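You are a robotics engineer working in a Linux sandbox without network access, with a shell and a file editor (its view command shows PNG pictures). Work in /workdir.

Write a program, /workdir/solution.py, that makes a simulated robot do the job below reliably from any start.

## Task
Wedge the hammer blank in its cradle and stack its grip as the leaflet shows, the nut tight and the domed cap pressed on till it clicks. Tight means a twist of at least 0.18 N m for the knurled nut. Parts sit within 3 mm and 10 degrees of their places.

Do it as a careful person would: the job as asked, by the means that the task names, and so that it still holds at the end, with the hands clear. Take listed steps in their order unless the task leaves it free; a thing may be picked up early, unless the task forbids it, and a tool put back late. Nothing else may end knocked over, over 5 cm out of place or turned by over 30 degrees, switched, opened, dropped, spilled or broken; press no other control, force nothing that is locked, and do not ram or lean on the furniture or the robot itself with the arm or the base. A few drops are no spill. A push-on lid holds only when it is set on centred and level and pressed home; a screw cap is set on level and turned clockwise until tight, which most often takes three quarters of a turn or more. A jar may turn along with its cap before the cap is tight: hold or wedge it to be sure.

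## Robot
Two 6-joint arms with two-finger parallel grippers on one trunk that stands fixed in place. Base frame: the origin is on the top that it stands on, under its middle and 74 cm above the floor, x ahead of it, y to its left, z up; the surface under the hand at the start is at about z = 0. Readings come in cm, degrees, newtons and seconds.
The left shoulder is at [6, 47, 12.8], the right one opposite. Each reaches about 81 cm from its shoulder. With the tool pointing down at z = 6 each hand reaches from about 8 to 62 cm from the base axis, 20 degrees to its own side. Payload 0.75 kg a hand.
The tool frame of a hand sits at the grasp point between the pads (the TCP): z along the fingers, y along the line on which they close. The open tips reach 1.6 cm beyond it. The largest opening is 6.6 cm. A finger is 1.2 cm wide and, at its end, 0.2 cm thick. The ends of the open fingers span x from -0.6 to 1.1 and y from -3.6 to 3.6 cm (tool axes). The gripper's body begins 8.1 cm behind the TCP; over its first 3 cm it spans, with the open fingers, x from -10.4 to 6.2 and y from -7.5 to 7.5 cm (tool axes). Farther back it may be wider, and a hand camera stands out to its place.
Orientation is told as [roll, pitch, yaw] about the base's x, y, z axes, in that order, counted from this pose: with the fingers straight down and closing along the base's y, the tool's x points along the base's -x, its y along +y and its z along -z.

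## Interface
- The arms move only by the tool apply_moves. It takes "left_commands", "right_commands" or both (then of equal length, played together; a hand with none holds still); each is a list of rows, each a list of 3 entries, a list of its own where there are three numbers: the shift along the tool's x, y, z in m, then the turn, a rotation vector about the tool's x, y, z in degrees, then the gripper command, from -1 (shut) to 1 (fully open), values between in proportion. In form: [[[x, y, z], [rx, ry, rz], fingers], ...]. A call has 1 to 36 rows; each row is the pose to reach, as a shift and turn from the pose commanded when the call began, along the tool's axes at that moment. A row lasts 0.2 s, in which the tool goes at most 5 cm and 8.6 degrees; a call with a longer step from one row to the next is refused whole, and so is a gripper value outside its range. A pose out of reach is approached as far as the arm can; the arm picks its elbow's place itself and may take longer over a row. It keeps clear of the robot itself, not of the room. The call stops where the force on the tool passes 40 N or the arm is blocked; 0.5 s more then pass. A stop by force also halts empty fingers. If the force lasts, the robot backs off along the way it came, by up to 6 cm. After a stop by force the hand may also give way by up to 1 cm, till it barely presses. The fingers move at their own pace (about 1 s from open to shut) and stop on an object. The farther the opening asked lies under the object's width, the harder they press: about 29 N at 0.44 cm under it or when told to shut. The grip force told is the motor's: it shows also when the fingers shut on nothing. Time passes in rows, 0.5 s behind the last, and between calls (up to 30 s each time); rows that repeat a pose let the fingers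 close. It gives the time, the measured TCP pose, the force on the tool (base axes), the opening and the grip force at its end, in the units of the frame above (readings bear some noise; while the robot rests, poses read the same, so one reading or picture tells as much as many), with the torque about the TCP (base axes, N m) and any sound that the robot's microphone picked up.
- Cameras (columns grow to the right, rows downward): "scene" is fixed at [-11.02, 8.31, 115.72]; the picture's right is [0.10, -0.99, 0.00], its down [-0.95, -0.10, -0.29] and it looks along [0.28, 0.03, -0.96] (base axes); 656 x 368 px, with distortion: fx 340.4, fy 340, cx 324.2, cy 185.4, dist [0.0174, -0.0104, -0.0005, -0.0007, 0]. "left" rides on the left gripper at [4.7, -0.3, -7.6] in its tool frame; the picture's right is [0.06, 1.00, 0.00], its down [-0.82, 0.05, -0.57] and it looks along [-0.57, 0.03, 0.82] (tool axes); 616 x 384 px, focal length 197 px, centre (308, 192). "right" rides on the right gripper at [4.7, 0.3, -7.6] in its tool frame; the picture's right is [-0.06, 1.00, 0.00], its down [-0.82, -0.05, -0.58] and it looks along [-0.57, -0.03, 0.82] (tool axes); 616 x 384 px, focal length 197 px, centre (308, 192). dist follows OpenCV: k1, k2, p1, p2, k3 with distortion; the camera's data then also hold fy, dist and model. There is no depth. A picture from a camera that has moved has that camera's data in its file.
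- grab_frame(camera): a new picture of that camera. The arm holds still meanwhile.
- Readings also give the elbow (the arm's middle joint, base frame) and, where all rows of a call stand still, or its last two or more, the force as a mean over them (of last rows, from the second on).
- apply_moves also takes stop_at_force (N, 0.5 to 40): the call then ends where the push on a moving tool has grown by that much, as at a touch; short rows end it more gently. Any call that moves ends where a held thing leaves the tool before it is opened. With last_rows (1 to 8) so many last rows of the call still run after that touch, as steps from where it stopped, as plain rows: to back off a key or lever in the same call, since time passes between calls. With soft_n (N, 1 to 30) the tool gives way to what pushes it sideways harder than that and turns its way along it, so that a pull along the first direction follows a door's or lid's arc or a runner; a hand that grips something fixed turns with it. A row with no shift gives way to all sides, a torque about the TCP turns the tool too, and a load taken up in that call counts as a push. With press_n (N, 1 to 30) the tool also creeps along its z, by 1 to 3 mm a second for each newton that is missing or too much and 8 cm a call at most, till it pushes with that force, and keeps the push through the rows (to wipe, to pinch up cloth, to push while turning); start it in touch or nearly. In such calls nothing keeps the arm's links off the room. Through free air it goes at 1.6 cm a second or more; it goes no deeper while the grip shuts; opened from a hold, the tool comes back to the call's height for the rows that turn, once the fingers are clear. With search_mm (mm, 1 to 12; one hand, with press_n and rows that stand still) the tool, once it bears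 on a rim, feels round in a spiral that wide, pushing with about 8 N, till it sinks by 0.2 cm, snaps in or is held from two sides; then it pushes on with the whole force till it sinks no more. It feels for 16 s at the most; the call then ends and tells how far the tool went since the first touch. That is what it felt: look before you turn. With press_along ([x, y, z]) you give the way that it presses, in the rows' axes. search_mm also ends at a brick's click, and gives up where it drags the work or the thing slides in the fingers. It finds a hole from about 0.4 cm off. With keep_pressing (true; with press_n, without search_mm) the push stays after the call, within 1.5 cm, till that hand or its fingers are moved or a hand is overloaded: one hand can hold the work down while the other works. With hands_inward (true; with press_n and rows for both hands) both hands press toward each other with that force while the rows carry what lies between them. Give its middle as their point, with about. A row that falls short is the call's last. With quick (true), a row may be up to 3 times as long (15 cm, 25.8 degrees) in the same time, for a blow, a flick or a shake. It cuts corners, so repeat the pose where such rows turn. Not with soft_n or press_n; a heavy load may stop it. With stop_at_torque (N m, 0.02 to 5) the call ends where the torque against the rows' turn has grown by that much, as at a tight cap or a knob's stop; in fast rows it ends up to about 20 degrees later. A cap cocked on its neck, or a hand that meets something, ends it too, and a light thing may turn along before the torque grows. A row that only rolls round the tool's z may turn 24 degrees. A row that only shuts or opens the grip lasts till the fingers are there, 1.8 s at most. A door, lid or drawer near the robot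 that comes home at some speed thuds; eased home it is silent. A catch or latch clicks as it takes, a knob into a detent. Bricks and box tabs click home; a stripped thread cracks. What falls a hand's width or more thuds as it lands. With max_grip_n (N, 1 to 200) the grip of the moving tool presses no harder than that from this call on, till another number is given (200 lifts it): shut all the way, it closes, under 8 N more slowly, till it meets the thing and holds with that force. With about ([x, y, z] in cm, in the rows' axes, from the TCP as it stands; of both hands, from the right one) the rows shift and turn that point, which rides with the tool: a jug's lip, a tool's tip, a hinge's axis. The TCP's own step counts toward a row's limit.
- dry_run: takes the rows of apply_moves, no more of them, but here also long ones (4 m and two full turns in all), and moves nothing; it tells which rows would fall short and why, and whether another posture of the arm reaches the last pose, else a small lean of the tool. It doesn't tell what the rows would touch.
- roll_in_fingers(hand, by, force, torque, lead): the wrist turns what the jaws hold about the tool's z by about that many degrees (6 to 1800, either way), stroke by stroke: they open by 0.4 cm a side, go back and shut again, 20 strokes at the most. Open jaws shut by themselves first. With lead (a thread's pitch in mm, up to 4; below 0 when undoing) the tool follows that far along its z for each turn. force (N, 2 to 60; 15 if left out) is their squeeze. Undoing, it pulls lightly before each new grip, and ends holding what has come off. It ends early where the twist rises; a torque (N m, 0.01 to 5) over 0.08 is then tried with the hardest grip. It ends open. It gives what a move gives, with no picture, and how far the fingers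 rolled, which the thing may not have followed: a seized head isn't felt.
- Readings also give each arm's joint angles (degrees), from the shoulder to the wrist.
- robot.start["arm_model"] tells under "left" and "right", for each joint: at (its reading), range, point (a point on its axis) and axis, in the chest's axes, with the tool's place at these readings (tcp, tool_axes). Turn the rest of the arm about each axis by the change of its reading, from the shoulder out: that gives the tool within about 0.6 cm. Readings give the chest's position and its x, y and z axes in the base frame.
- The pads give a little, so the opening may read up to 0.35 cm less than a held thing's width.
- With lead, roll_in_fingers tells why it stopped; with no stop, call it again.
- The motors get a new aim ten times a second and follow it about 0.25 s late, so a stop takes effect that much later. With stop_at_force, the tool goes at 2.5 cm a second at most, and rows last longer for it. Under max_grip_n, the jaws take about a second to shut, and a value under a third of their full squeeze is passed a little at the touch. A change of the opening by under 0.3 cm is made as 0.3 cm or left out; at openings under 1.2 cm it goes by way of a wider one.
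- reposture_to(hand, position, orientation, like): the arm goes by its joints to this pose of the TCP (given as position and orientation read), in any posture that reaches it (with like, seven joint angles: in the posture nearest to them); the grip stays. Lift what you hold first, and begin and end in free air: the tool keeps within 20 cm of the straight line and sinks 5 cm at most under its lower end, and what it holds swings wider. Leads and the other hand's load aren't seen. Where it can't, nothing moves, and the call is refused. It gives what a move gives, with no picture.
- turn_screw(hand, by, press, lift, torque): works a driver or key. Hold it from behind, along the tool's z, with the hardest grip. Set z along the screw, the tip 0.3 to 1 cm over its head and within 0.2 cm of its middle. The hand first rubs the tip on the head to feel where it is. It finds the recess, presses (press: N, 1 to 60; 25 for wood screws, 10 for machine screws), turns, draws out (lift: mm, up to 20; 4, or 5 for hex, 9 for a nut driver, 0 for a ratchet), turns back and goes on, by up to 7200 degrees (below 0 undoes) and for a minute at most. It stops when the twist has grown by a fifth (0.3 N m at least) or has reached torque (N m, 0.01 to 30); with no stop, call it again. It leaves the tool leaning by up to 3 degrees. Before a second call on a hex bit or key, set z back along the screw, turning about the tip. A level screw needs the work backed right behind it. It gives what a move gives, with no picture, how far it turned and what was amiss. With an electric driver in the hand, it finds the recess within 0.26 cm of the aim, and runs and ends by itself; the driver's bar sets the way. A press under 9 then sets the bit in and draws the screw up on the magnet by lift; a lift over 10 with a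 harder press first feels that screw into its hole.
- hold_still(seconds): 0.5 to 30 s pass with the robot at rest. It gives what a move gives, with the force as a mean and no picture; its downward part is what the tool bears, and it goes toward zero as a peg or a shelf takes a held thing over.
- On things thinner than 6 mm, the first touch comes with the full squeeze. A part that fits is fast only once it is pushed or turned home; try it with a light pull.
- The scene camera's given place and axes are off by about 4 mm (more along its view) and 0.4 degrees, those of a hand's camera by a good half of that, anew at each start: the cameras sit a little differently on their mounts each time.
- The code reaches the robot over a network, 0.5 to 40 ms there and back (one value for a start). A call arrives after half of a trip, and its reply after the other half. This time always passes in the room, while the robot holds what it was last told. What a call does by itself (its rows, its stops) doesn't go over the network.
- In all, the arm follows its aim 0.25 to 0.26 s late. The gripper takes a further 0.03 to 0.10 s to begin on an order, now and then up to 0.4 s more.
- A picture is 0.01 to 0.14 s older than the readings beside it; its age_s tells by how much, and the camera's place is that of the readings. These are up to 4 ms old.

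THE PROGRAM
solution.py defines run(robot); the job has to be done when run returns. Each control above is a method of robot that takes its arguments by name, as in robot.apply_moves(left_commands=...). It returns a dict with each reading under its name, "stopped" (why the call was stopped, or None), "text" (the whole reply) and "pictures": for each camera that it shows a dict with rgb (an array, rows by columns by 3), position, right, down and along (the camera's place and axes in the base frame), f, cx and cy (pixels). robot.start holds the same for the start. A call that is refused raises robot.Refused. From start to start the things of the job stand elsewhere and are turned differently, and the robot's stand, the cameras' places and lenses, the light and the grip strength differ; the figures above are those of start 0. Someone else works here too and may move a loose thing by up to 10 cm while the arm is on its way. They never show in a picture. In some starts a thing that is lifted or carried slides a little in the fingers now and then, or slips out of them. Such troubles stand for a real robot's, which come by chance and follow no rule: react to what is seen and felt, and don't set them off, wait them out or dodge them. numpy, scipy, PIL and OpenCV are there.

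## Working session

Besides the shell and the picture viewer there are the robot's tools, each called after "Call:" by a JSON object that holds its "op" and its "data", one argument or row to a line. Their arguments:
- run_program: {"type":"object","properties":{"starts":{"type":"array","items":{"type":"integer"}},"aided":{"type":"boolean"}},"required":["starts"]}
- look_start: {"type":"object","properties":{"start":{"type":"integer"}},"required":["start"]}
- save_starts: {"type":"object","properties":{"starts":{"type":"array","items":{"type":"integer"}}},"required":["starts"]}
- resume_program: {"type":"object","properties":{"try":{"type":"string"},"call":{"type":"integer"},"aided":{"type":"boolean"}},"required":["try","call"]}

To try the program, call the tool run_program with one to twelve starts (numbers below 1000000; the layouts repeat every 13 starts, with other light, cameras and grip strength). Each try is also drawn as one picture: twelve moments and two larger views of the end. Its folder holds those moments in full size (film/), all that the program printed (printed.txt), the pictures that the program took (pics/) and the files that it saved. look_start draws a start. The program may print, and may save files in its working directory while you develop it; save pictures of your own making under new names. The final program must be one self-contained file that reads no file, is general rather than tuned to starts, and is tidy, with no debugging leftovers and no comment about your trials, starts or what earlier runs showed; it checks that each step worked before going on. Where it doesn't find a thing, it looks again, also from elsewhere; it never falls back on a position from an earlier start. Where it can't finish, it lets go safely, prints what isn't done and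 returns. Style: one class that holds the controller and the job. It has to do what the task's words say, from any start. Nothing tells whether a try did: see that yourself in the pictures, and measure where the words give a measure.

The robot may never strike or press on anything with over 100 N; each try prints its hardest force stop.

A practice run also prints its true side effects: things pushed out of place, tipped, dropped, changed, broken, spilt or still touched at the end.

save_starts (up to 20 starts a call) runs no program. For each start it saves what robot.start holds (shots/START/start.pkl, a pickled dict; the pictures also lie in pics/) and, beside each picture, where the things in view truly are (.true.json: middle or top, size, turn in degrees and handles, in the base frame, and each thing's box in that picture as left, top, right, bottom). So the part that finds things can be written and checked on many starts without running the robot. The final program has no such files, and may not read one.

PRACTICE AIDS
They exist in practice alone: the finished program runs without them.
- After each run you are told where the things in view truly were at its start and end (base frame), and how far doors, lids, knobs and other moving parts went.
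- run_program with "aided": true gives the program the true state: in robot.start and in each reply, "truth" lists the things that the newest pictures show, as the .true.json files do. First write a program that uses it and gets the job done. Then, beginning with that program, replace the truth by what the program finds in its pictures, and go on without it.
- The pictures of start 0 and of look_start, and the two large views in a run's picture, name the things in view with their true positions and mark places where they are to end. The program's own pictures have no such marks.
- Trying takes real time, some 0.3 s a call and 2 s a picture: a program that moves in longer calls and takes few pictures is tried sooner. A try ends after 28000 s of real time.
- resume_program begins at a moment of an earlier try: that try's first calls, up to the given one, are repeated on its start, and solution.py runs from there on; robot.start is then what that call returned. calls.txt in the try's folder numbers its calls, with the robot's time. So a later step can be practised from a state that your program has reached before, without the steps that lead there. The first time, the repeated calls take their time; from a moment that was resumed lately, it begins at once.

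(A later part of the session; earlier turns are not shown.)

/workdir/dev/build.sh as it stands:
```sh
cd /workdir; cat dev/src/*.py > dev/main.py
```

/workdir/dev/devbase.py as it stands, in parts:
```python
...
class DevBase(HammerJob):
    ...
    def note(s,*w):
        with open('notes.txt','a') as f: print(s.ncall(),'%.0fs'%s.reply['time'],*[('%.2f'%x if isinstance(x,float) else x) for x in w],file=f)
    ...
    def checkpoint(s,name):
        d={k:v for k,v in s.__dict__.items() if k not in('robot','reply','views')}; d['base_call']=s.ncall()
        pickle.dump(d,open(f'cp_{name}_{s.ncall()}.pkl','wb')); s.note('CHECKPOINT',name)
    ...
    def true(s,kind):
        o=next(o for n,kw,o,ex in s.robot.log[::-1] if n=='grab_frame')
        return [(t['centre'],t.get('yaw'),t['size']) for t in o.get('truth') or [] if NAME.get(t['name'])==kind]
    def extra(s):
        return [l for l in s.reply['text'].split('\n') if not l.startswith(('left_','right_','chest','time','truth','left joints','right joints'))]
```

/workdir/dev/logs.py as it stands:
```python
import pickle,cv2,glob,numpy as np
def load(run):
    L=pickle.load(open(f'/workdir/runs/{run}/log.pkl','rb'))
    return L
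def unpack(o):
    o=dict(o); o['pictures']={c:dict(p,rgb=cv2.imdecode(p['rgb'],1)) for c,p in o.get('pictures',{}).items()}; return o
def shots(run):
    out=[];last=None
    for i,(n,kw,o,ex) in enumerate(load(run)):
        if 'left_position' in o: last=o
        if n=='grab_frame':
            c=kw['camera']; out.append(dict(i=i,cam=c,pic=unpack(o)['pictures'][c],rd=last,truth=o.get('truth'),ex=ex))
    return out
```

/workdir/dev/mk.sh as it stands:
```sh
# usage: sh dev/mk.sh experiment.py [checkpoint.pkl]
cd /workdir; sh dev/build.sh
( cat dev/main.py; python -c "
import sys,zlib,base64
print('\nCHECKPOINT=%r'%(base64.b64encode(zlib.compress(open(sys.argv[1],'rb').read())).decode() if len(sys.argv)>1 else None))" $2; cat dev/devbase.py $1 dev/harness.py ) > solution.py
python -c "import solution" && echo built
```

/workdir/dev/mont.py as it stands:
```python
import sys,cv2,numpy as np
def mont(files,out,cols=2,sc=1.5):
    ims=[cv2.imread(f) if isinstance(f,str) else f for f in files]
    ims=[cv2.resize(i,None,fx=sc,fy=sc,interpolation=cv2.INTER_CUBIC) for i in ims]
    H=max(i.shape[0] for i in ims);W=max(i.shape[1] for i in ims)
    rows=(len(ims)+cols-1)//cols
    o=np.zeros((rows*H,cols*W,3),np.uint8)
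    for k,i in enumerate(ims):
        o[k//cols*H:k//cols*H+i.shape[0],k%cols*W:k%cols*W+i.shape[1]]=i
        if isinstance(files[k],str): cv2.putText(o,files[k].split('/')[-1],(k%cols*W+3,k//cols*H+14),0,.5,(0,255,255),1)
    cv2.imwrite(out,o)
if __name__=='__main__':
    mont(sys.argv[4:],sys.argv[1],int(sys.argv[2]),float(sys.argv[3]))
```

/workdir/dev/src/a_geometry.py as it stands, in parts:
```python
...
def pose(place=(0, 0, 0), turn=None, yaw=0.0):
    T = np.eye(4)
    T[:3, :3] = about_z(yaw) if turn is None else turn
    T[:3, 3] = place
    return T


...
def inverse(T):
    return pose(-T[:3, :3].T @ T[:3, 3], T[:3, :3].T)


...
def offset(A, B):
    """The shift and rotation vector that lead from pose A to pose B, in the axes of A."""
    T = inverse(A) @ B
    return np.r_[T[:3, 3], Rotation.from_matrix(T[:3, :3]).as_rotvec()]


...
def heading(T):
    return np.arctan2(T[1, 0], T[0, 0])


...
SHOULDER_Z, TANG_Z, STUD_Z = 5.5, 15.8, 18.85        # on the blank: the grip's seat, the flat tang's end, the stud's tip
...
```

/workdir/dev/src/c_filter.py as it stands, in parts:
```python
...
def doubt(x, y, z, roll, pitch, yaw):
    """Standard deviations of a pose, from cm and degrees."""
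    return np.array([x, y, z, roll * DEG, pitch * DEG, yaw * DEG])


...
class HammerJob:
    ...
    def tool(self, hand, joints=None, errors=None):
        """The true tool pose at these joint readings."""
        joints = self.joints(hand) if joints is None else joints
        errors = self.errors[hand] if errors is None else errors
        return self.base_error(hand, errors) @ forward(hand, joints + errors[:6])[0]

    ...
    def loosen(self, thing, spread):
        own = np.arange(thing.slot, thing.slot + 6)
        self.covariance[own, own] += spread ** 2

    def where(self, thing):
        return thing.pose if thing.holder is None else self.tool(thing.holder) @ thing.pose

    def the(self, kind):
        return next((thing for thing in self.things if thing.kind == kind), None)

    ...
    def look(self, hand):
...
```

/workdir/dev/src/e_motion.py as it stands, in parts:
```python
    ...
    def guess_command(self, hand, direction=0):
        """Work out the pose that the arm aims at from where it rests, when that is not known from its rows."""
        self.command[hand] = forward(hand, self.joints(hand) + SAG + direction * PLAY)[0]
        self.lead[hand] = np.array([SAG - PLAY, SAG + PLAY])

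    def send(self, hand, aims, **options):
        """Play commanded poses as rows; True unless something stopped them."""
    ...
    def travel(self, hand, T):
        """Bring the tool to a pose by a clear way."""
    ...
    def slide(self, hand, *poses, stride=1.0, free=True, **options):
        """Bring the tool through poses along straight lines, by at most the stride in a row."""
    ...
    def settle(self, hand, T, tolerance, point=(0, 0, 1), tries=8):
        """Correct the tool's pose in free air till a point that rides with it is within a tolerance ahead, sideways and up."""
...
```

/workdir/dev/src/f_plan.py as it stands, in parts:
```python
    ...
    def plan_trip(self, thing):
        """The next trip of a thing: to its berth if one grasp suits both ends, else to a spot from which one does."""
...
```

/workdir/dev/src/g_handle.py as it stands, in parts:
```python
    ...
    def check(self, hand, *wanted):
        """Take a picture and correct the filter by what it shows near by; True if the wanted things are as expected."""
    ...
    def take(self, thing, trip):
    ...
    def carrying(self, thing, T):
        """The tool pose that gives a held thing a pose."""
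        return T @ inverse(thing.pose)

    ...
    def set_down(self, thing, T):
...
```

View /workdir/tmp/a.png

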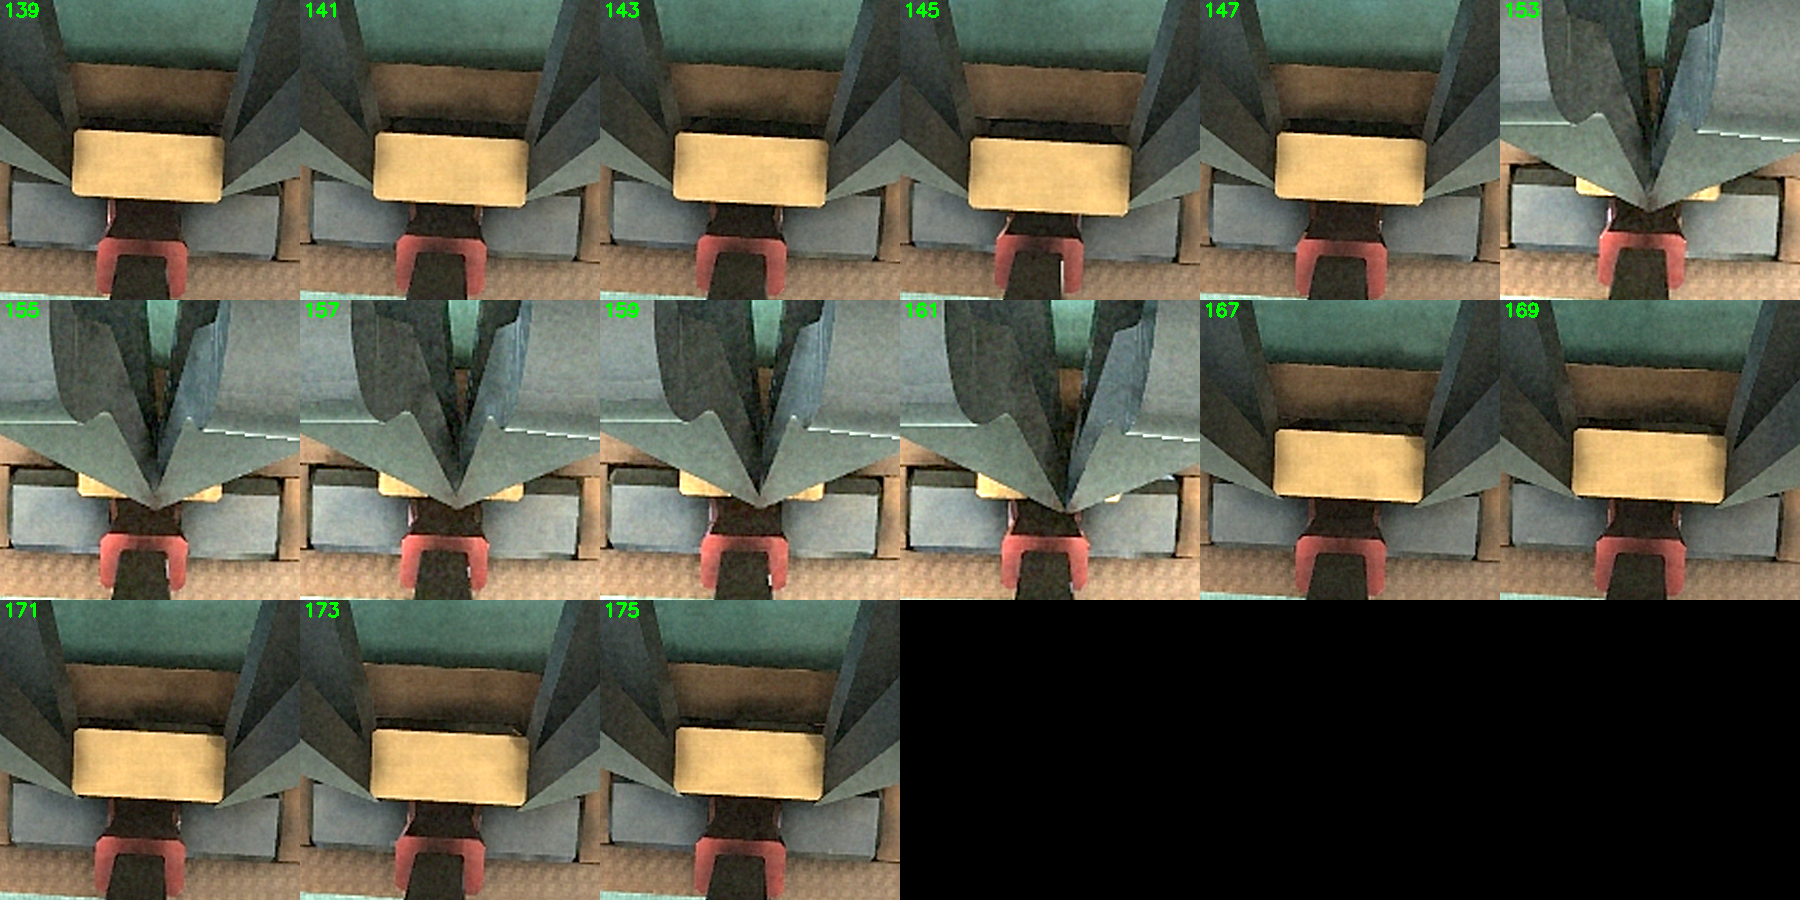

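View /workdir/runs/014_start0/film.png

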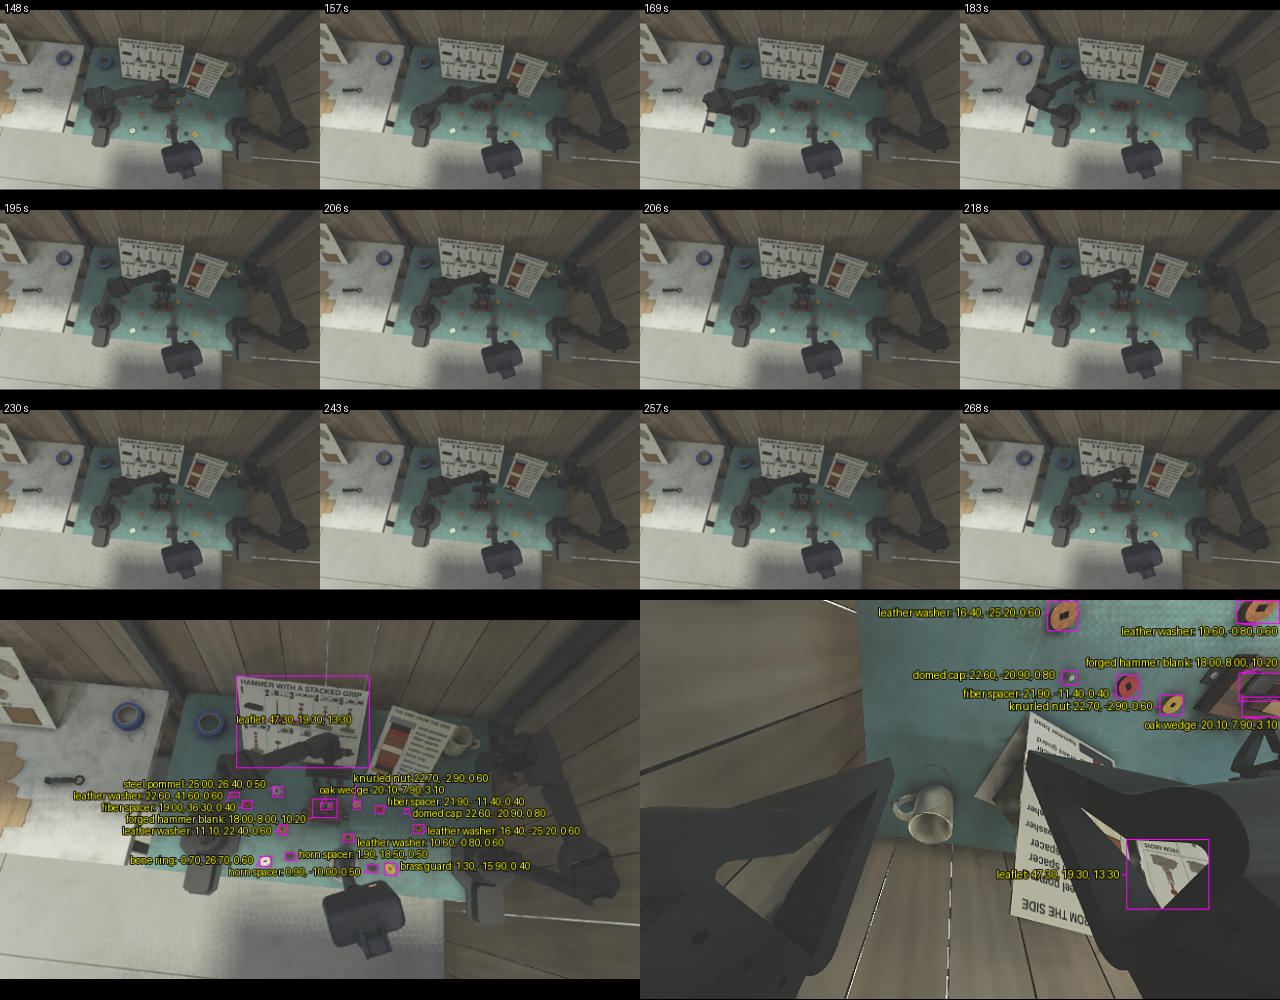

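```bash
cd /workdir && ls runs/00[234]_start0/pics | head -70; cat > tmp/t21.py <<'E'
import sys;sys.path.insert(0,'/workdir/dev')
from viz import *
# rectify leaflet from the closest pictures
best=[]
for run in ('002_start0','003_start0','004_start0'):
    try: S=shots(run)
    except Exception as e: print(run,e); continue
    for d in S:
        if d['cam']=='scene': continue
        p=d['pic']; c=np.array([41,30,18.])-np.array(p['position']); dist=np.linalg.norm(c); cs=c@np.array(p['along'])/dist
        if cs>.75: best.append((dist,run,d['i'],p['rgb']))
best.sort(key=lambda b:b[0]); print([(round(b[0]),b[1],b[2]) for b in best[:8]])
mont([cv2.resize(b[3][::-1,::-1,::-1],None,fx=1.5,fy=1.5,interpolation=cv2.INTER_CUBIC) for b in best[:4]],'/workdir/tmp/a.png',2,1)
E
python tmp/t21.py
```

```text
runs/002_start0/pics:
000_left.json
000_left.png
000_right.json
000_right.png
000_scene.json
000_scene.png
002_left.json
002_left.png
004_left.json
004_left.png
006_left.json
006_left.png
009_left.json
009_left.png
011_left.json
011_left.png
013_left.json
013_left.png
015_left.json
015_left.png
018_left.json
018_left.png
020_left.json
020_left.png
023_left.json
023_left.png
025_left.json
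025_left.png
027_right.json
027_right.png
030_right.json
030_right.png
032_right.json
032_right.png
035_right.json
035_right.png
037_right.json
037_right.png
039_right.json
039_right.png
041_right.json
041_right.png
042_scene.json
042_scene.png

runs/003_start0/pics:
000_left.json
000_left.png
000_right.json
000_right.png
000_scene.json
000_scene.png
003_left.json
003_left.png
005_left.json
005_left.png
010_left.json
010_left.png
012_left.json
012_left.png
015_left.json
015_left.png
017_left.json
017_left.png
019_left.json
019_left.png
023_left.json
023_left.png
025_left.json
002_start0 too many values to unpack (expected 4)
003_start0 too many values to unpack (expected 4)
004_start0 too many values to unpack (expected 4)
[]Traceback (most recent call last):
  File "/workdir/tmp/t21.py", line 13, in <module>
    mont([cv2.resize(b[3][::-1,::-1,::-1],None,fx=1.5,fy=1.5,interpolation=cv2.INTER_CUBIC) for b in best[:4]],'/workdir/tmp/a.png',2,1)
    ~~~~^^^^^^^^^^^^^^^^^^^^^^^^^^^^^^^^^^^^^^^^^^^^^^^^^^^^^^^^^^^^^^^^^^^^^^^^^^^^^^^^^^^^^^^^^^^^^^^^^^^^^^^^^^^^^^^^^^^^^^^^^^^^^^^^
  File "/workdir/dev/mont.py", line 5, in mont
    H=max(i.shape[0] for i in ims);W=max(i.shape[1] for i in ims)
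ValueError: max() iterable argument is empty
```

View /workdir/tmp/a.png

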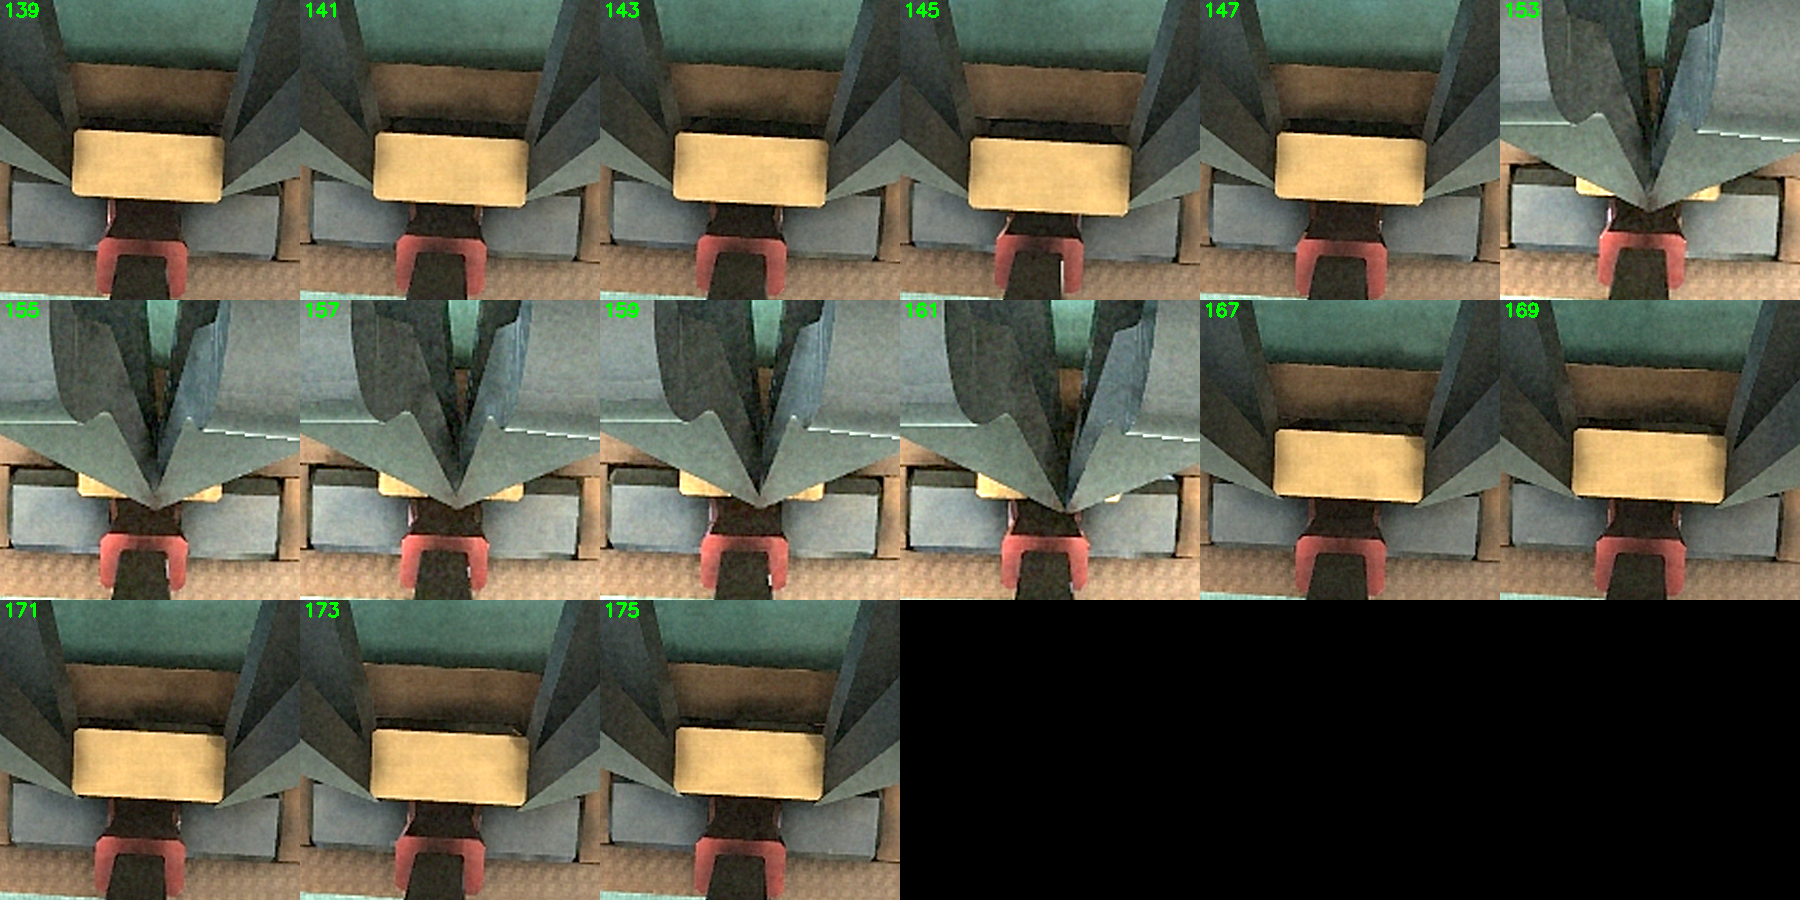

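```bash
cd /workdir && cat > tmp/t21.py <<'E'
import sys;sys.path.insert(0,'/workdir/dev')
from viz import *
import glob,json
best=[]
for f in glob.glob('/workdir/runs/00[234]_start0/pics/*t.json'):
    p=json.load(open(f)); p=p.get('camera',p) if isinstance(p.get('camera'),dict) else p
    if 'position' not in p: print(list(p)); break
    c=np.array([43,30,17.])-np.array(p['position']); dist=np.linalg.norm(c); cs=c@np.array(p['along'])/dist
    if cs>.8: best.append((dist,f))
best.sort(); print([(round(b[0]),b[1][-32:]) for b in best[:8]])
mont([cv2.resize(cv2.imread(b[1][:-4]+'png')[::-1,::-1],None,fx=1.5,fy=1.5,interpolation=cv2.INTER_CUBIC) for b in best[:2]],'/workdir/tmp/b.png',2,1)
E
python tmp/t21.py
```

```text
[(17, 'ns/003_start0/pics/005_left.json'), (18, 'ns/003_start0/pics/003_left.json'), (24, 'ns/003_start0/pics/033_left.json'), (24, 'ns/003_start0/pics/031_left.json'), (25, 'ns/002_start0/pics/000_left.json'), (25, 'ns/003_start0/pics/000_left.json'), (25, 'ns/004_start0/pics/000_left.json'), (30, 'ns/002_start0/pics/006_left.json')]
```

View /workdir/tmp/b.png

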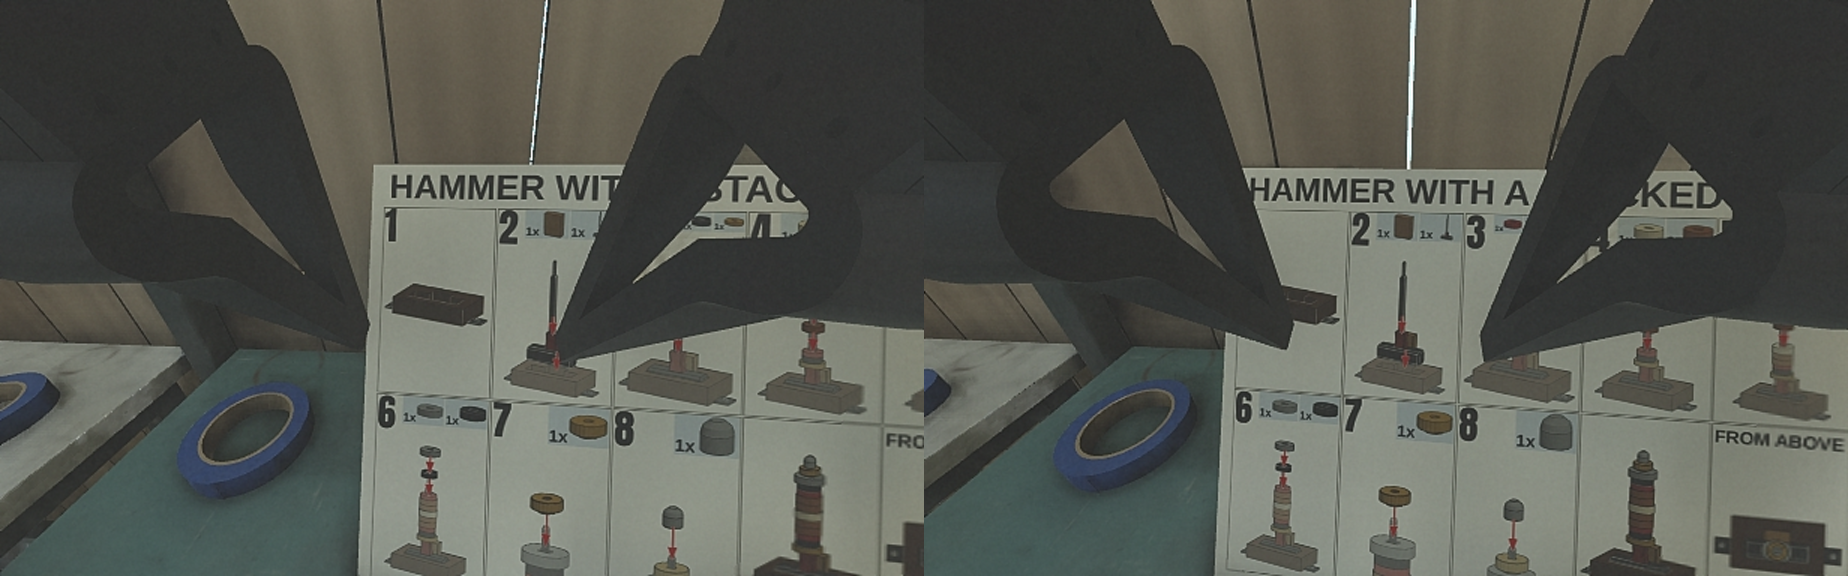

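```bash
cd /workdir && cat > dev/e10.py <<'E'
class Dev(DevBase):
    def main(s):
        blank,cradle,ring=s.the('blank'),s.the('cradle'),s.the('guard')
        s.slide('left',s.tool('left')@pose((0,0,-3)))
        while True:
            trip=s.plan_trip(ring); s.note('trip',trip.hand,trip.last,trip.strain); s.take(ring,trip)
            if trip.last: break
            s.set_down(ring,trip.end)
        hand=trip.hand; turn=pose(yaw=heading(inverse(blank.pose)@trip.end))
        tool_at=lambda h,x=0,y=0: s.carrying(ring,blank.pose@turn@pose((x,y,STUD_Z+h)))
        at=lambda: offset(blank.pose@turn@pose((0,0,STUD_Z)),s.where(ring))*[1,1,1,57,57,57]
        s.travel(hand,tool_at(1.2,2.2)); s.checkpoint('ringabove')
        s.loosen(ring, doubt(0.05, 0.03, 0.05, 0.5, 1, 1)); s.loosen(blank, doubt(0.05, 0.05, 0.02, 0.1, 0.1, 0.3))
        s.note('seen',s.check(hand,ring,blank),at())
        for y in (0,.1,-.1,.17,-.17,.25,-.25,0):
            s.slide(hand,tool_at(.35,0,y))
            s.loosen(ring, doubt(0.05, 0.03, 0.05, 0.5, 1, 1)); s.loosen(blank, doubt(0.03, 0.03, 0.02, 0.1, 0.1, 0.3))
            s.note('seen',s.check(hand,ring,blank),at())
            s.settle(hand,tool_at(.25,0,y),(.12,.03,.15),ring.pose[:3,3],tries=5); s.note('READY',y,at())
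            s.slide(hand,tool_at(-.6,0,y),stride=.3,free=False); s.look(hand)
            s.note('DOWN',at(),s.reply[hand+'_wrist_force'],s.true('guard'),s.true('blank'))
E
sh dev/mk.sh dev/e10.py runs/013_start0/cp_wedgein_136.pkl
```

```text
built
```

Call:
{"op": "resume_program", "data": {
  "try": "013_start0",
  "call": 136,
  "aided": true
}}

```text
start 0: the program ran to its end; ended at 307 s after 77 calls; force stops 0; side effects: grip guard is still touched; picture: runs/015_start0/film.png
truly, at the start (base frame, cm): forged hammer blank middle [32.8, 23.6, 9.4], turned -85.0 degrees; oak wedge middle [27.5, 0.5, 2.3], turned -88.0 degrees; brass guard middle [1.3, -15.9, 0.4], turned -136.0 degrees; horn spacer middle [1.9, 18.5, 0.5], turned -65.0 degrees; fiber spacer middle [21.9, -11.4, 0.4], turned -127.0 degrees; leather washer middle [22.6, 41.6, 0.6], turned -90.0 degrees; leather washer middle [10.6, -0.8, 0.6], turned -78.0 degrees; bone ring middle [-0.7, 26.7, 0.6], turned -66.0 degrees; leather washer middle [16.4, -25.2, 0.6], turned -62.0 degrees; leather washer middle [11.1, 22.4, 0.6], turned -142.0 degrees; fiber spacer middle [19.0, 36.3, 0.4], turned -75.0 degrees; horn spacer middle [0.9, -10.0, 0.5], turned -97.0 degrees; steel pommel middle [25.0, 26.4, 0.5], turned -134.0 degrees; knurled nut middle [22.7, -2.9, 0.6], turned -61.0 degrees; domed cap middle [22.6, -20.9, 0.8], turned -70.0 degrees; mug middle [49.0, -39.5, 4.8], turned -99.0 degrees
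truly, at the end (base frame, cm): forged hammer blank middle [18.0, 8.0, 10.2], turned -90.0 degrees; oak wedge middle [20.1, 7.9, 3.1], turned -90.0 degrees; brass guard middle [18.0, 7.9, 19.4], turned -90.0 degrees; horn spacer middle [1.9, 18.5, 0.5], turned -65.0 degrees; fiber spacer middle [21.9, -11.4, 0.4], turned -127.0 degrees; leather washer middle [22.6, 41.6, 0.6], turned -90.0 degrees; leather washer middle [10.6, -0.8, 0.6], turned -78.0 degrees; bone ring middle [-0.7, 26.7, 0.6], turned -66.0 degrees; leather washer middle [16.4, -25.2, 0.6], turned -62.0 degrees; leather washer middle [11.1, 22.4, 0.6], turned -142.0 degrees; fiber spacer middle [19.0, 36.3, 0.4], turned -75.0 degrees; horn spacer middle [0.9, -10.0, 0.5], turned -97.0 degrees; steel pommel middle [25.0, 26.4, 0.5], turned -134.0 degrees; knurled nut middle [22.7, -2.9, 0.6], turned -61.0 degrees; domed cap middle [22.6, -20.9, 0.8], turned -70.0 degrees; grip chart middle [40.1, -17.6, 13.3], turned -105.0 degrees
calls 77 real 102 cpu 2
```

```bash
cd /workdir && grep -v "  fit [^gb]" runs/015_start0/notes.txt | grep -v bone | cut -c1-220; BASE=136 python dev/zoom.py 015_start0 guard:0:3.5 6 300 136-250
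```

```text
137 220s trip left True 0.80
139 226s   fit guard 0.79 110 0 [0.14 0.07 0.01] [ 0.   -0.   -0.51]
140 228s settle [-0.2  -0.21  0.15] 0.34 [ 0.04  0.68 -1.55 -0.07  0.61 -0.35]
141 229s settle [-0.17 -0.21  0.25] 0.73 [ 0.01  0.02 -0.4  -0.01 -0.3   0.2 ]
142 231s settle [ 0.07 -0.03  0.16] 0.31 [ 0.03 -0.42  0.53  0.08 -0.3   0.23]
143 231s   fit guard 0.74 117 1 [-0.03 -0.01  0.  ] [0.02 0.01 0.12]
144 232s settle [-0.09 -0.09 -0.04] 0.36 [ 0.02  0.15 -0.16 -0.1  -0.24 -0.18]
147 236s   fit guard 0.85 96 0 [-0.1   0.01  0.03] [ 0.29  0.74 -0.76]
148 241s CHECKPOINT ringabove
149 241s   fit guard 0.81 96 0 [-0.01  0.    0.01] [-0.33 -0.14  0.51]
149 241s   fit blank 0.67 158 2 [0.07 0.06 0.03] [ 0.17 -0.01 -0.09]
149 241s seen True [ 2.   -0.05  2.02  0.04 -1.56  0.23]
151 243s   fit guard 0.82 97 0 [ 0. -0. -0.] [-0.22 -0.14  0.31]
151 243s   fit blank 0.67 216 2 [-0.05 -0.04  0.  ] [-0.01 -0.02  0.02]
151 243s seen True [-0.06  0.08  0.29 -0.02 -0.11  0.52]
151 243s settle [-0.06  0.08 -0.04] 0.53 [-0.09  0.17 -0.15 -0.08  0.13  0.45]
152 244s settle [-0.08 -0.08  0.16] 0.79 [-0.09 -0.32  0.21  0.27 -0.64 -0.07]
153 245s settle [-0.07 -0.07  0.14] 0.65 [-0.06 -0.27  0.16  0.21 -0.51 -0.02]
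154 246s settle [ 0.13 -0.04 -0.24] 0.53 [ 0.1   0.16  0.16  0.06  0.19 -0.05]
155 247s settle [-0.03  0.13  0.05] 0.40 [ 0.01 -0.07  0.03 -0.4  -0.01  0.3 ]
156 249s settle [-0.01  0.14 -0.03] 0.36 [-0.01 -0.05  0.13 -0.36 -0.05  0.28]
156 249s READY 0 [-0.01  0.14  0.28  0.25  0.09  0.24]
158 250s DOWN [ 0.06 -0.17 -0.69 -0.24  0.1  -0.21] [0.7, -1.4, -0.9] [([17.8, 7.9, 19.3], -91.0, [4.0, 3.0, 0.8])] [([17.9, 8.0, 10.2], -90.0, [8.5, 2.6, 18.8])]
160 252s   fit guard 0.83 97 0 [ 0.  0. -0.] [0.03 0.12 0.12]
160 252s   fit blank 0.69 215 0 [0.02 0.01 0.01] [ 0.03 -0.   -0.07]
160 252s seen True [-0.    0.1   0.32 -0.13  0.15  0.18]
160 252s settle [-0.    0.   -0.07] 0.27 [-0.02 -0.1   0.29 -0.   -0.35  0.22]
160 252s READY 0.10 [-0.    0.1   0.32 -0.13  0.15  0.18]
162 254s DOWN [ 0.02 -0.05 -0.73 -0.08 -0.05 -0.37] [1.6, -1.7, -0.7] [([17.9, 7.9, 19.3], -91.0, [4.0, 3.0, 0.8])] [([18.0, 8.0, 10.2], -90.0, [8.5, 2.6, 18.8])]
164 256s   fit guard 0.82 97 0 [ 0. -0. -0.] [ 0.01 -0.    0.07]
164 256s   fit blank 0.62 216 0 [0.01 0.02 0.01] [-0.02  0.01  0.13]
164 256s seen True [ 0.07 -0.21  0.24  0.07  0.04 -0.21]
164 256s settle [ 0.07 -0.11  0.01] 0.23 [ 0.22 -0.08  0.08 -0.09 -0.01  0.01]
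165 257s settle [ 0.   -0.22  0.05] 0.41 [ 0.13  0.02 -0.1   0.32 -0.09 -0.16]
166 258s settle [0.   0.1  0.03] 0.19 [-0.18 -0.19  0.19  0.11 -0.19 -0.16]
167 260s settle [0.03 0.11 0.  ] 0.19 [-0.14 -0.   -0.05  0.03  0.21 -0.1 ]
168 261s settle [ 0.03 -0.02  0.07] 0.22 [ 0.19 -0.02 -0.1  -0.28  0.2   0.32]
168 261s READY -0.10 [ 0.03 -0.12  0.18  0.18  0.03  0.12]
170 263s DOWN [ 0.24 -0.17 -0.02  0.13 -1.06 -0.25] [0.5, -4.6, 4.1] [([17.8, 7.7, 20.0], -91.0, [4.0, 3.0, 0.8])] [([18.0, 8.0, 10.2], -90.0, [8.5, 2.6, 18.8])]
172 264s   fit guard 0.83 96 0 [ 0.   -0.   -0.01] [ 0.04  0.67 -0.23]
172 264s   fit blank 0.67 215 0 [-0.01  0.01  0.01] [ 0.02 -0.03  0.05]
172 264s seen True [-0.28 -0.09  0.23 -0.09  1.02 -0.45]
172 264s settle [-0.28 -0.26  0.02] 1.13 [ 0.32 -0.03  0.25 -0.31 -1.22  0.06]
173 265s settle [-0.07 -0.19 -0.04] 0.35 [ 0.04  0.21 -0.17  0.36 -0.09 -0.18]
174 266s settle [ 0.14  0.16 -0.09] 0.23 [-0.07 -0.23  0.42 -0.16 -0.04  0.07]
175 268s settle [ 0.1   0.05 -0.07] 0.30 [-0.01 -0.    0.07  0.02  0.23  0.02]
176 269s settle [-0.11 -0.04  0.03] 0.35 [-0.02  0.04 -0.04  0.02 -0.26 -0.27]
177 270s settle [-0.02  0.02  0.13] 0.36 [-0.02 -0.21  0.08 -0.05 -0.2  -0.16]
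177 270s READY 0.17 [-0.02  0.19  0.12 -0.01  0.32 -0.16]
179 272s DOWN [ 0.12  0.2  -0.05  0.44 -0.99  0.06] [1.6, -2.7, 3.9] [([18.2, 7.8, 20.0], -90.0, [4.0, 3.0, 0.8])] [([18.0, 8.0, 10.2], -90.0, [8.5, 2.6, 18.8])]
181 273s   fit guard 0.84 96 0 [-0.02  0.    0.01] [ 0.24  0.43 -0.05]
181 273s   fit blank 0.54 217 0 [-0.03  0.    0.01] [-0.04 -0.03 -0.02]
181 273s seen True [-0.09 -0.21  0.36  0.09  0.43  0.14]
181 273s settle [-0.09 -0.04 -0.11] 0.46 [ 0.18 -0.03  0.35 -0.41 -0.64  0.48]
182 274s settle [ 0.07 -0.06 -0.08] 0.17 [0.09 0.02 0.09 0.06 0.04 0.05]
183 276s settle [-0.13 -0.01  0.16] 0.26 [ 0.01  0.08 -0.34 -0.12  0.05 -0.09]
184 277s settle [0.17 0.11 0.  ] 0.28 [ 0.02 -0.22  0.2  -0.14  0.27  0.14]
185 278s settle [ 0.12  0.09 -0.  ] 0.18 [-0.13 -0.24  0.26  0.13  0.   -0.01]
186 279s settle [ 0.07 -0.02 -0.13] 0.33 [ 0.01  0.08  0.11  0.11  0.06 -0.22]
186 279s READY -0.17 [ 0.07 -0.19  0.38  0.06 -0.26 -0.2 ]
188 281s DOWN [ 0.26 -0.07 -0.04  0.42 -0.97 -0.  ] [2.1, -2.6, 4.7] [([17.9, 7.7, 20.0], -90.0, [4.0, 3.0, 0.8])] [([18.1, 8.0, 10.2], -90.0, [8.5, 2.6, 18.8])]
190 283s   fit guard 0.86 96 1 [-0.02  0.    0.02] [ 0.12  1.06 -0.07]
190 283s   fit blank 0.66 217 0 [ 0.02 -0.    0.01] [0.06 0.02 0.05]
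190 283s seen True [-0.15  0.09  0.15 -0.05  1.38 -0.18]
190 283s settle [-0.15 -0.16  0.1 ] 1.40 [ 0.42 -0.5   0.74 -0.68 -1.48  0.57]
191 284s settle [-0.07  0.05 -0.04] 0.20 [-0.07  0.12 -0.06 -0.08 -0.01  0.15]
192 285s settle [ 0.07 -0.14 -0.07] 0.52 [ 0.25  0.11 -0.05 -0.03  0.17 -0.22]
193 286s settle [ 0.08  0.01 -0.14] 0.21 [ 0.    0.    0.2   0.05  0.   -0.  ]
193 286s READY 0.25 [ 0.08  0.26  0.39  0.03 -0.21 -0.  ]
195 288s DOWN [ 0.31  0.32 -0.07  0.3  -1.02  0.15] [1.6, -3.3, 5.8] [([18.3, 7.6, 20.0], -90.0, [4.0, 3.0, 0.8])] [([18.0, 8.0, 10.2], -90.0, [8.5, 2.6, 18.8])]
197 290s   fit guard 0.84 95 4 [-0.01 -0.   -0.01] [-0.    2.11 -0.51]
197 290s   fit blank 0.59 219 0 [ 0.01 -0.02  0.02] [-0.02  0.03  0.01]
197 290s seen True [-0.13 -0.16  0.29 -0.02  1.94 -0.25]
197 290s settle [-0.13  0.09 -0.04] 1.96 [ 0.13 -1.    1.72 -0.88 -2.51  0.41]
198 291s settle [0.06 0.24 0.15] 0.27 [-0.28 -0.36  0.13 -0.01  0.09 -0.07]
199 292s settle [-0.19 -0.17  0.02] 0.46 [ 0.22  0.22 -0.18 -0.2  -0.34 -0.01]
200 294s settle [ 0.31  0.01 -0.  ] 0.37 [ 0.08 -0.35  0.27  0.19  0.4  -0.1 ]
201 295s settle [-0.15  0.03  0.06] 0.38 [ 0.02  0.06 -0.08 -0.29 -0.23  0.03]
202 296s settle [ 0.13  0.06 -0.3 ] 0.40 [-0.02  0.03  0.45 -0.   -0.09 -0.07]
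202 296s READY -0.25 [ 0.13 -0.19  0.55  0.17 -0.36 -0.07]
204 298s DOWN [ 0.25 -0.2  -0.07  0.17 -0.77  0.07] [1.0, -3.0, 3.1] [([17.8, 7.7, 20.0], -90.0, [4.0, 3.0, 0.8])] [([18.0, 8.0, 10.2], -90.0, [8.5, 2.6, 18.8])]
206 299s   fit guard 0.85 95 0 [-0.02 -0.    0.02] [-0.11  0.46  0.04]
206 299s   fit blank 0.63 219 0 [-0.01  0.01  0.01] [-0.01  0.01  0.15]
206 299s seen True [-0.12 -0.04  0.21 -0.04  0.58 -0.11]
206 299s settle [-0.12 -0.04  0.04] 0.60 [ 0.08 -0.14  0.24 -0.24 -0.66  0.12]
207 301s settle [-0.03 -0.07 -0.01] 0.23 [-0.01 -0.    0.04  0.17 -0.19 -0.01]
208 302s settle [ 0.02 -0.05 -0.04] 0.26 [-0.06  0.01  0.02  0.29 -0.02 -0.3 ]
209 303s settle [-0.12  0.09  0.06] 0.31 [-0.1   0.   -0.03 -0.19 -0.2   0.08]
210 304s settle [ 0.09  0.08 -0.2 ] 0.34 [-0.09  0.03  0.25  0.06  0.04  0.  ]
211 305s settle [-0.06  0.09 -0.11] 0.31 [-0.03  0.    0.27 -0.28 -0.37 -0.02]
211 305s READY 0 [-0.06  0.08  0.36  0.23  0.19 -0.09]
213 307s DOWN [ 0.06 -0.02 -0.7   0.12 -0.02 -0.22] [-0.5, -0.1, -1.0] [([18.0, 7.9, 19.4], -90.0, [4.0, 3.0, 0.8])] [([18.0, 8.0, 10.2], -90.0, [8.5, 2.6, 18.8])]
```

View /workdir/tmp/a.png

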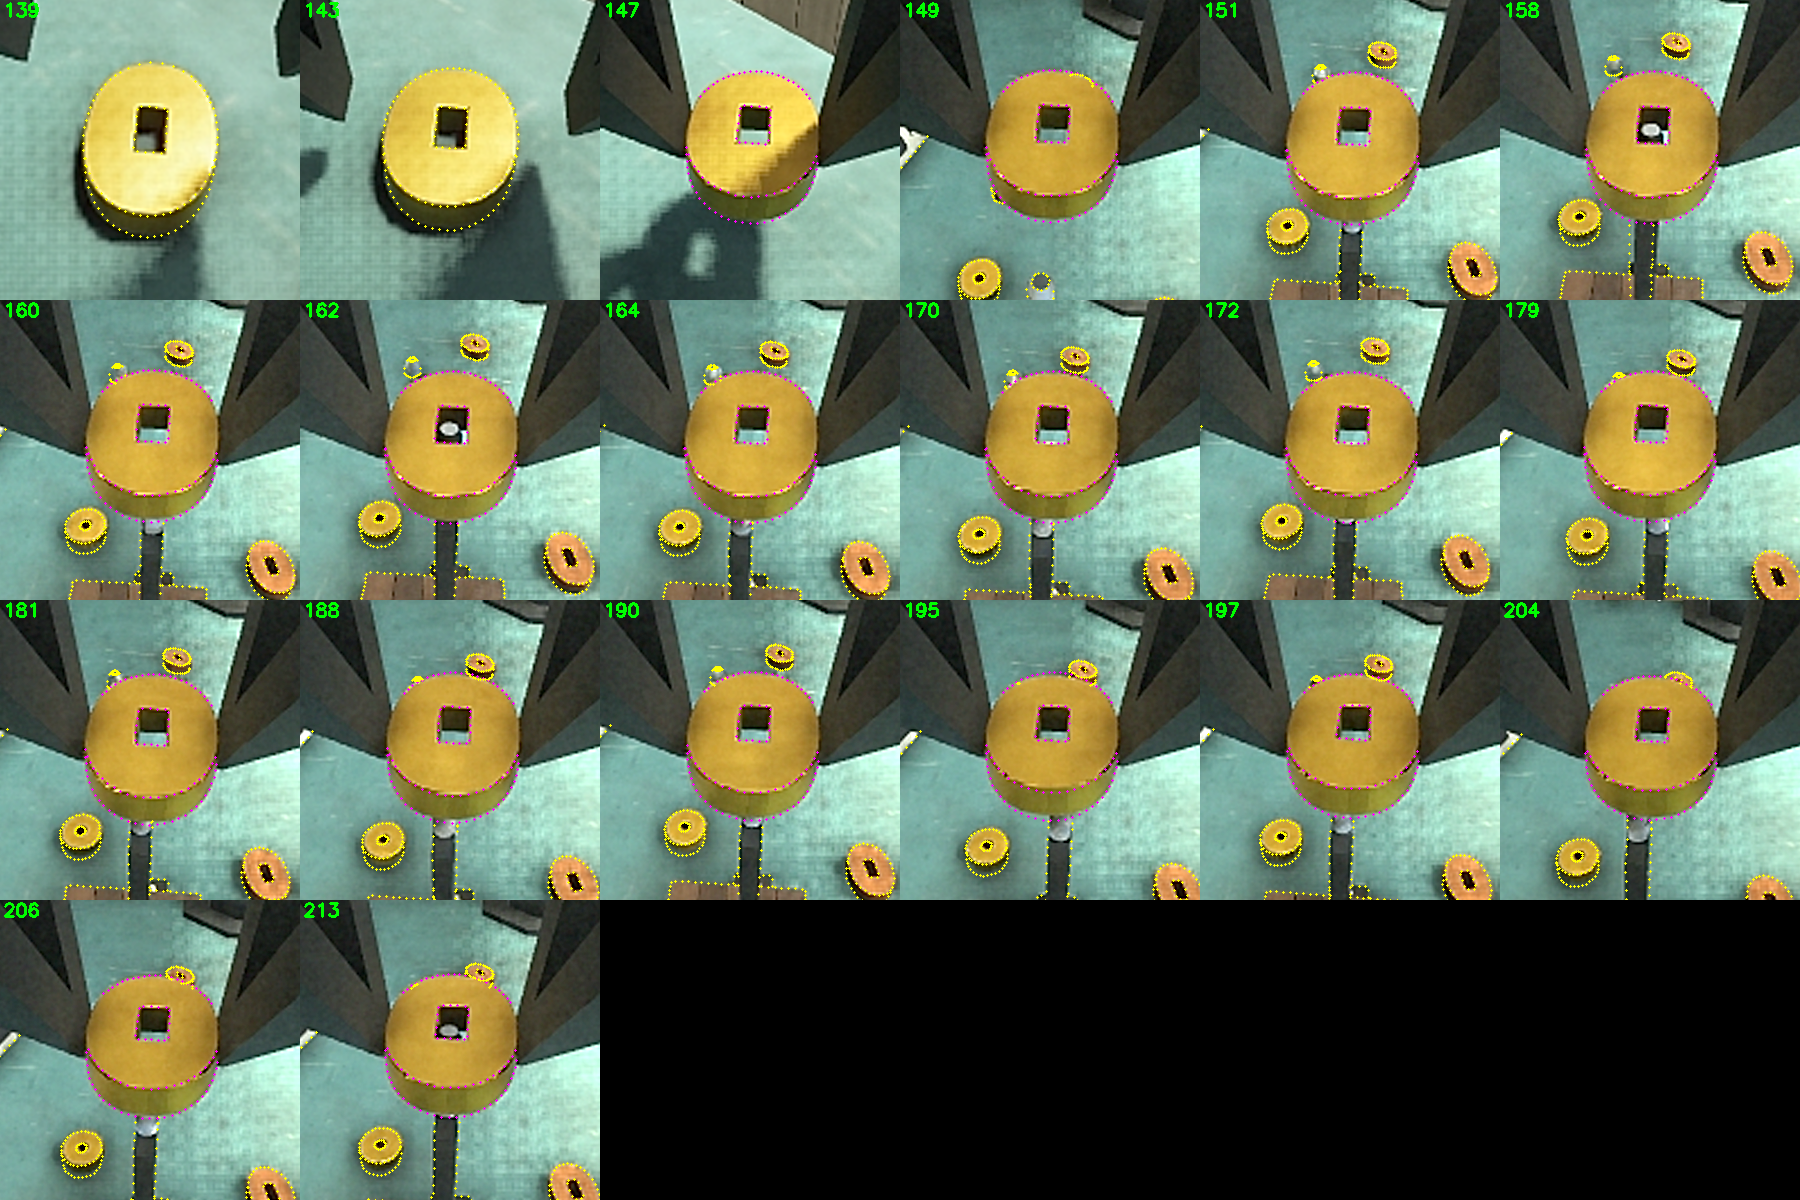

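```bash
cd /workdir && cat > dev/e11.py <<'E'
class Dev(DevBase):
    def main(s):
        blank,cradle,ring=s.the('blank'),s.the('cradle'),s.the('guard'); hand=ring.holder
        turn=pose(yaw=np.pi*round(heading(inverse(blank.pose)@s.where(ring))/np.pi))
        tool_at=lambda h,x=0,y=0: s.carrying(ring,blank.pose@turn@pose((x,y,STUD_Z+h)))
        at=lambda: offset(blank.pose@turn@pose((0,0,STUD_Z)),s.where(ring))*[1,1,1,57,57,57]
        s.loosen(ring, doubt(0.05, 0.03, 0.05, 0.5, 1, 1)); s.loosen(blank, doubt(0.05, 0.05, 0.02, 0.1, 0.1, 0.3))
        s.note('seen',s.check(hand,ring,blank),at())
        for mode in ('rub','light','search'):
          for y in (.25,-.25,.25,-.25):
            s.slide(hand,tool_at(.35,0,y))
            s.loosen(ring, doubt(0.05, 0.03, 0.05, 0.5, 1, 1)); s.loosen(blank, doubt(0.03, 0.03, 0.02, 0.1, 0.1, 0.3))
            s.check(hand,ring,blank)
            s.settle(hand,tool_at(.25,0,y),(.2,.1,.2),ring.pose[:3,3],tries=2); s.note('READY',mode,y,at())
            t=s.reply['time']
            if mode=='search':
                s.slide(hand,tool_at(-.1,0,y),stride=.3,free=False); s.note('  touch',at())
                s.send(hand,[s.command[hand]]*3,press_n=3,search_mm=4,press_along=(s.command[hand][:3,:3].T@[0,0,-1]).tolist()); s.guess_command(hand)
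            else:
                d=-.5 if mode=='rub' else -.25
                s.slide(hand,tool_at(d,0,y),stride=.3,free=False); s.note('  touch',at())
                s.slide(hand,tool_at(d,0,-1.4*y),stride=.12,free=False); s.note('  over',at())
                s.slide(hand,tool_at(d,0,1.4*y),tool_at(d-.2,0,0),stride=.12,free=False)
            s.look(hand)
            s.note('DOWN',s.reply['time']-t,at(),s.reply[hand+'_wrist_force'],s.true('guard')[0][0],s.true('blank')[0][0],s.extra())
E
sh dev/mk.sh dev/e11.py runs/015_start0/cp_ringabove_148.pkl
```

```text
built
```

Call:
{"op": "resume_program", "data": {
  "try": "015_start0",
  "call": 148,
  "aided": true
}}

```text
start 0: the program ran to its end; ended at 408 s after 81 calls; force stops 0; side effects: grip guard is still touched; picture: runs/016_start0/film.png
truly, at the start (base frame, cm): forged hammer blank middle [32.8, 23.6, 9.4], turned -85.0 degrees; oak wedge middle [27.5, 0.5, 2.3], turned -88.0 degrees; brass guard middle [1.3, -15.9, 0.4], turned -136.0 degrees; horn spacer middle [1.9, 18.5, 0.5], turned -65.0 degrees; fiber spacer middle [21.9, -11.4, 0.4], turned -127.0 degrees; leather washer middle [22.6, 41.6, 0.6], turned -90.0 degrees; leather washer middle [10.6, -0.8, 0.6], turned -78.0 degrees; bone ring middle [-0.7, 26.7, 0.6], turned -66.0 degrees; leather washer middle [16.4, -25.2, 0.6], turned -62.0 degrees; leather washer middle [11.1, 22.4, 0.6], turned -142.0 degrees; fiber spacer middle [19.0, 36.3, 0.4], turned -75.0 degrees; horn spacer middle [0.9, -10.0, 0.5], turned -97.0 degrees; steel pommel middle [25.0, 26.4, 0.5], turned -134.0 degrees; knurled nut middle [22.7, -2.9, 0.6], turned -61.0 degrees; domed cap middle [22.6, -20.9, 0.8], turned -70.0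 degrees; mug middle [49.0, -39.5, 4.8], turned -99.0 degrees
truly, at the end (base frame, cm): forged hammer blank middle [17.9, 8.0, 10.2], turned -90.0 degrees; oak wedge middle [20.1, 7.9, 3.1], turned -90.0 degrees; brass guard middle [17.1, 8.0, 20.0], turned -90.0 degrees; horn spacer middle [1.9, 18.5, 0.5], turned -65.0 degrees; fiber spacer middle [21.9, -11.4, 0.4], turned -127.0 degrees; leather washer middle [10.6, -0.8, 0.6], turned -78.0 degrees; bone ring middle [-0.7, 26.7, 0.6], turned -66.0 degrees; leather washer middle [16.4, -25.2, 0.6], turned -62.0 degrees; leather washer middle [11.1, 22.4, 0.6], turned -142.0 degrees; fiber spacer middle [19.0, 36.3, 0.4], turned -75.0 degrees; horn spacer middle [0.9, -10.0, 0.5], turned -97.0 degrees; steel pommel middle [25.0, 26.4, 0.5], turned -134.0 degrees; knurled nut middle [22.7, -2.9, 0.6], turned -61.0 degrees; domed cap middle [22.6, -20.9, 0.8], turned -70.0 degrees; grip chart middle [40.1, -17.6, 13.3], turned -105.0 degrees; mug middle [49.0, -39.5, 4.8], turned -99.0 degrees
calls 81 real 205 cpu 2
```

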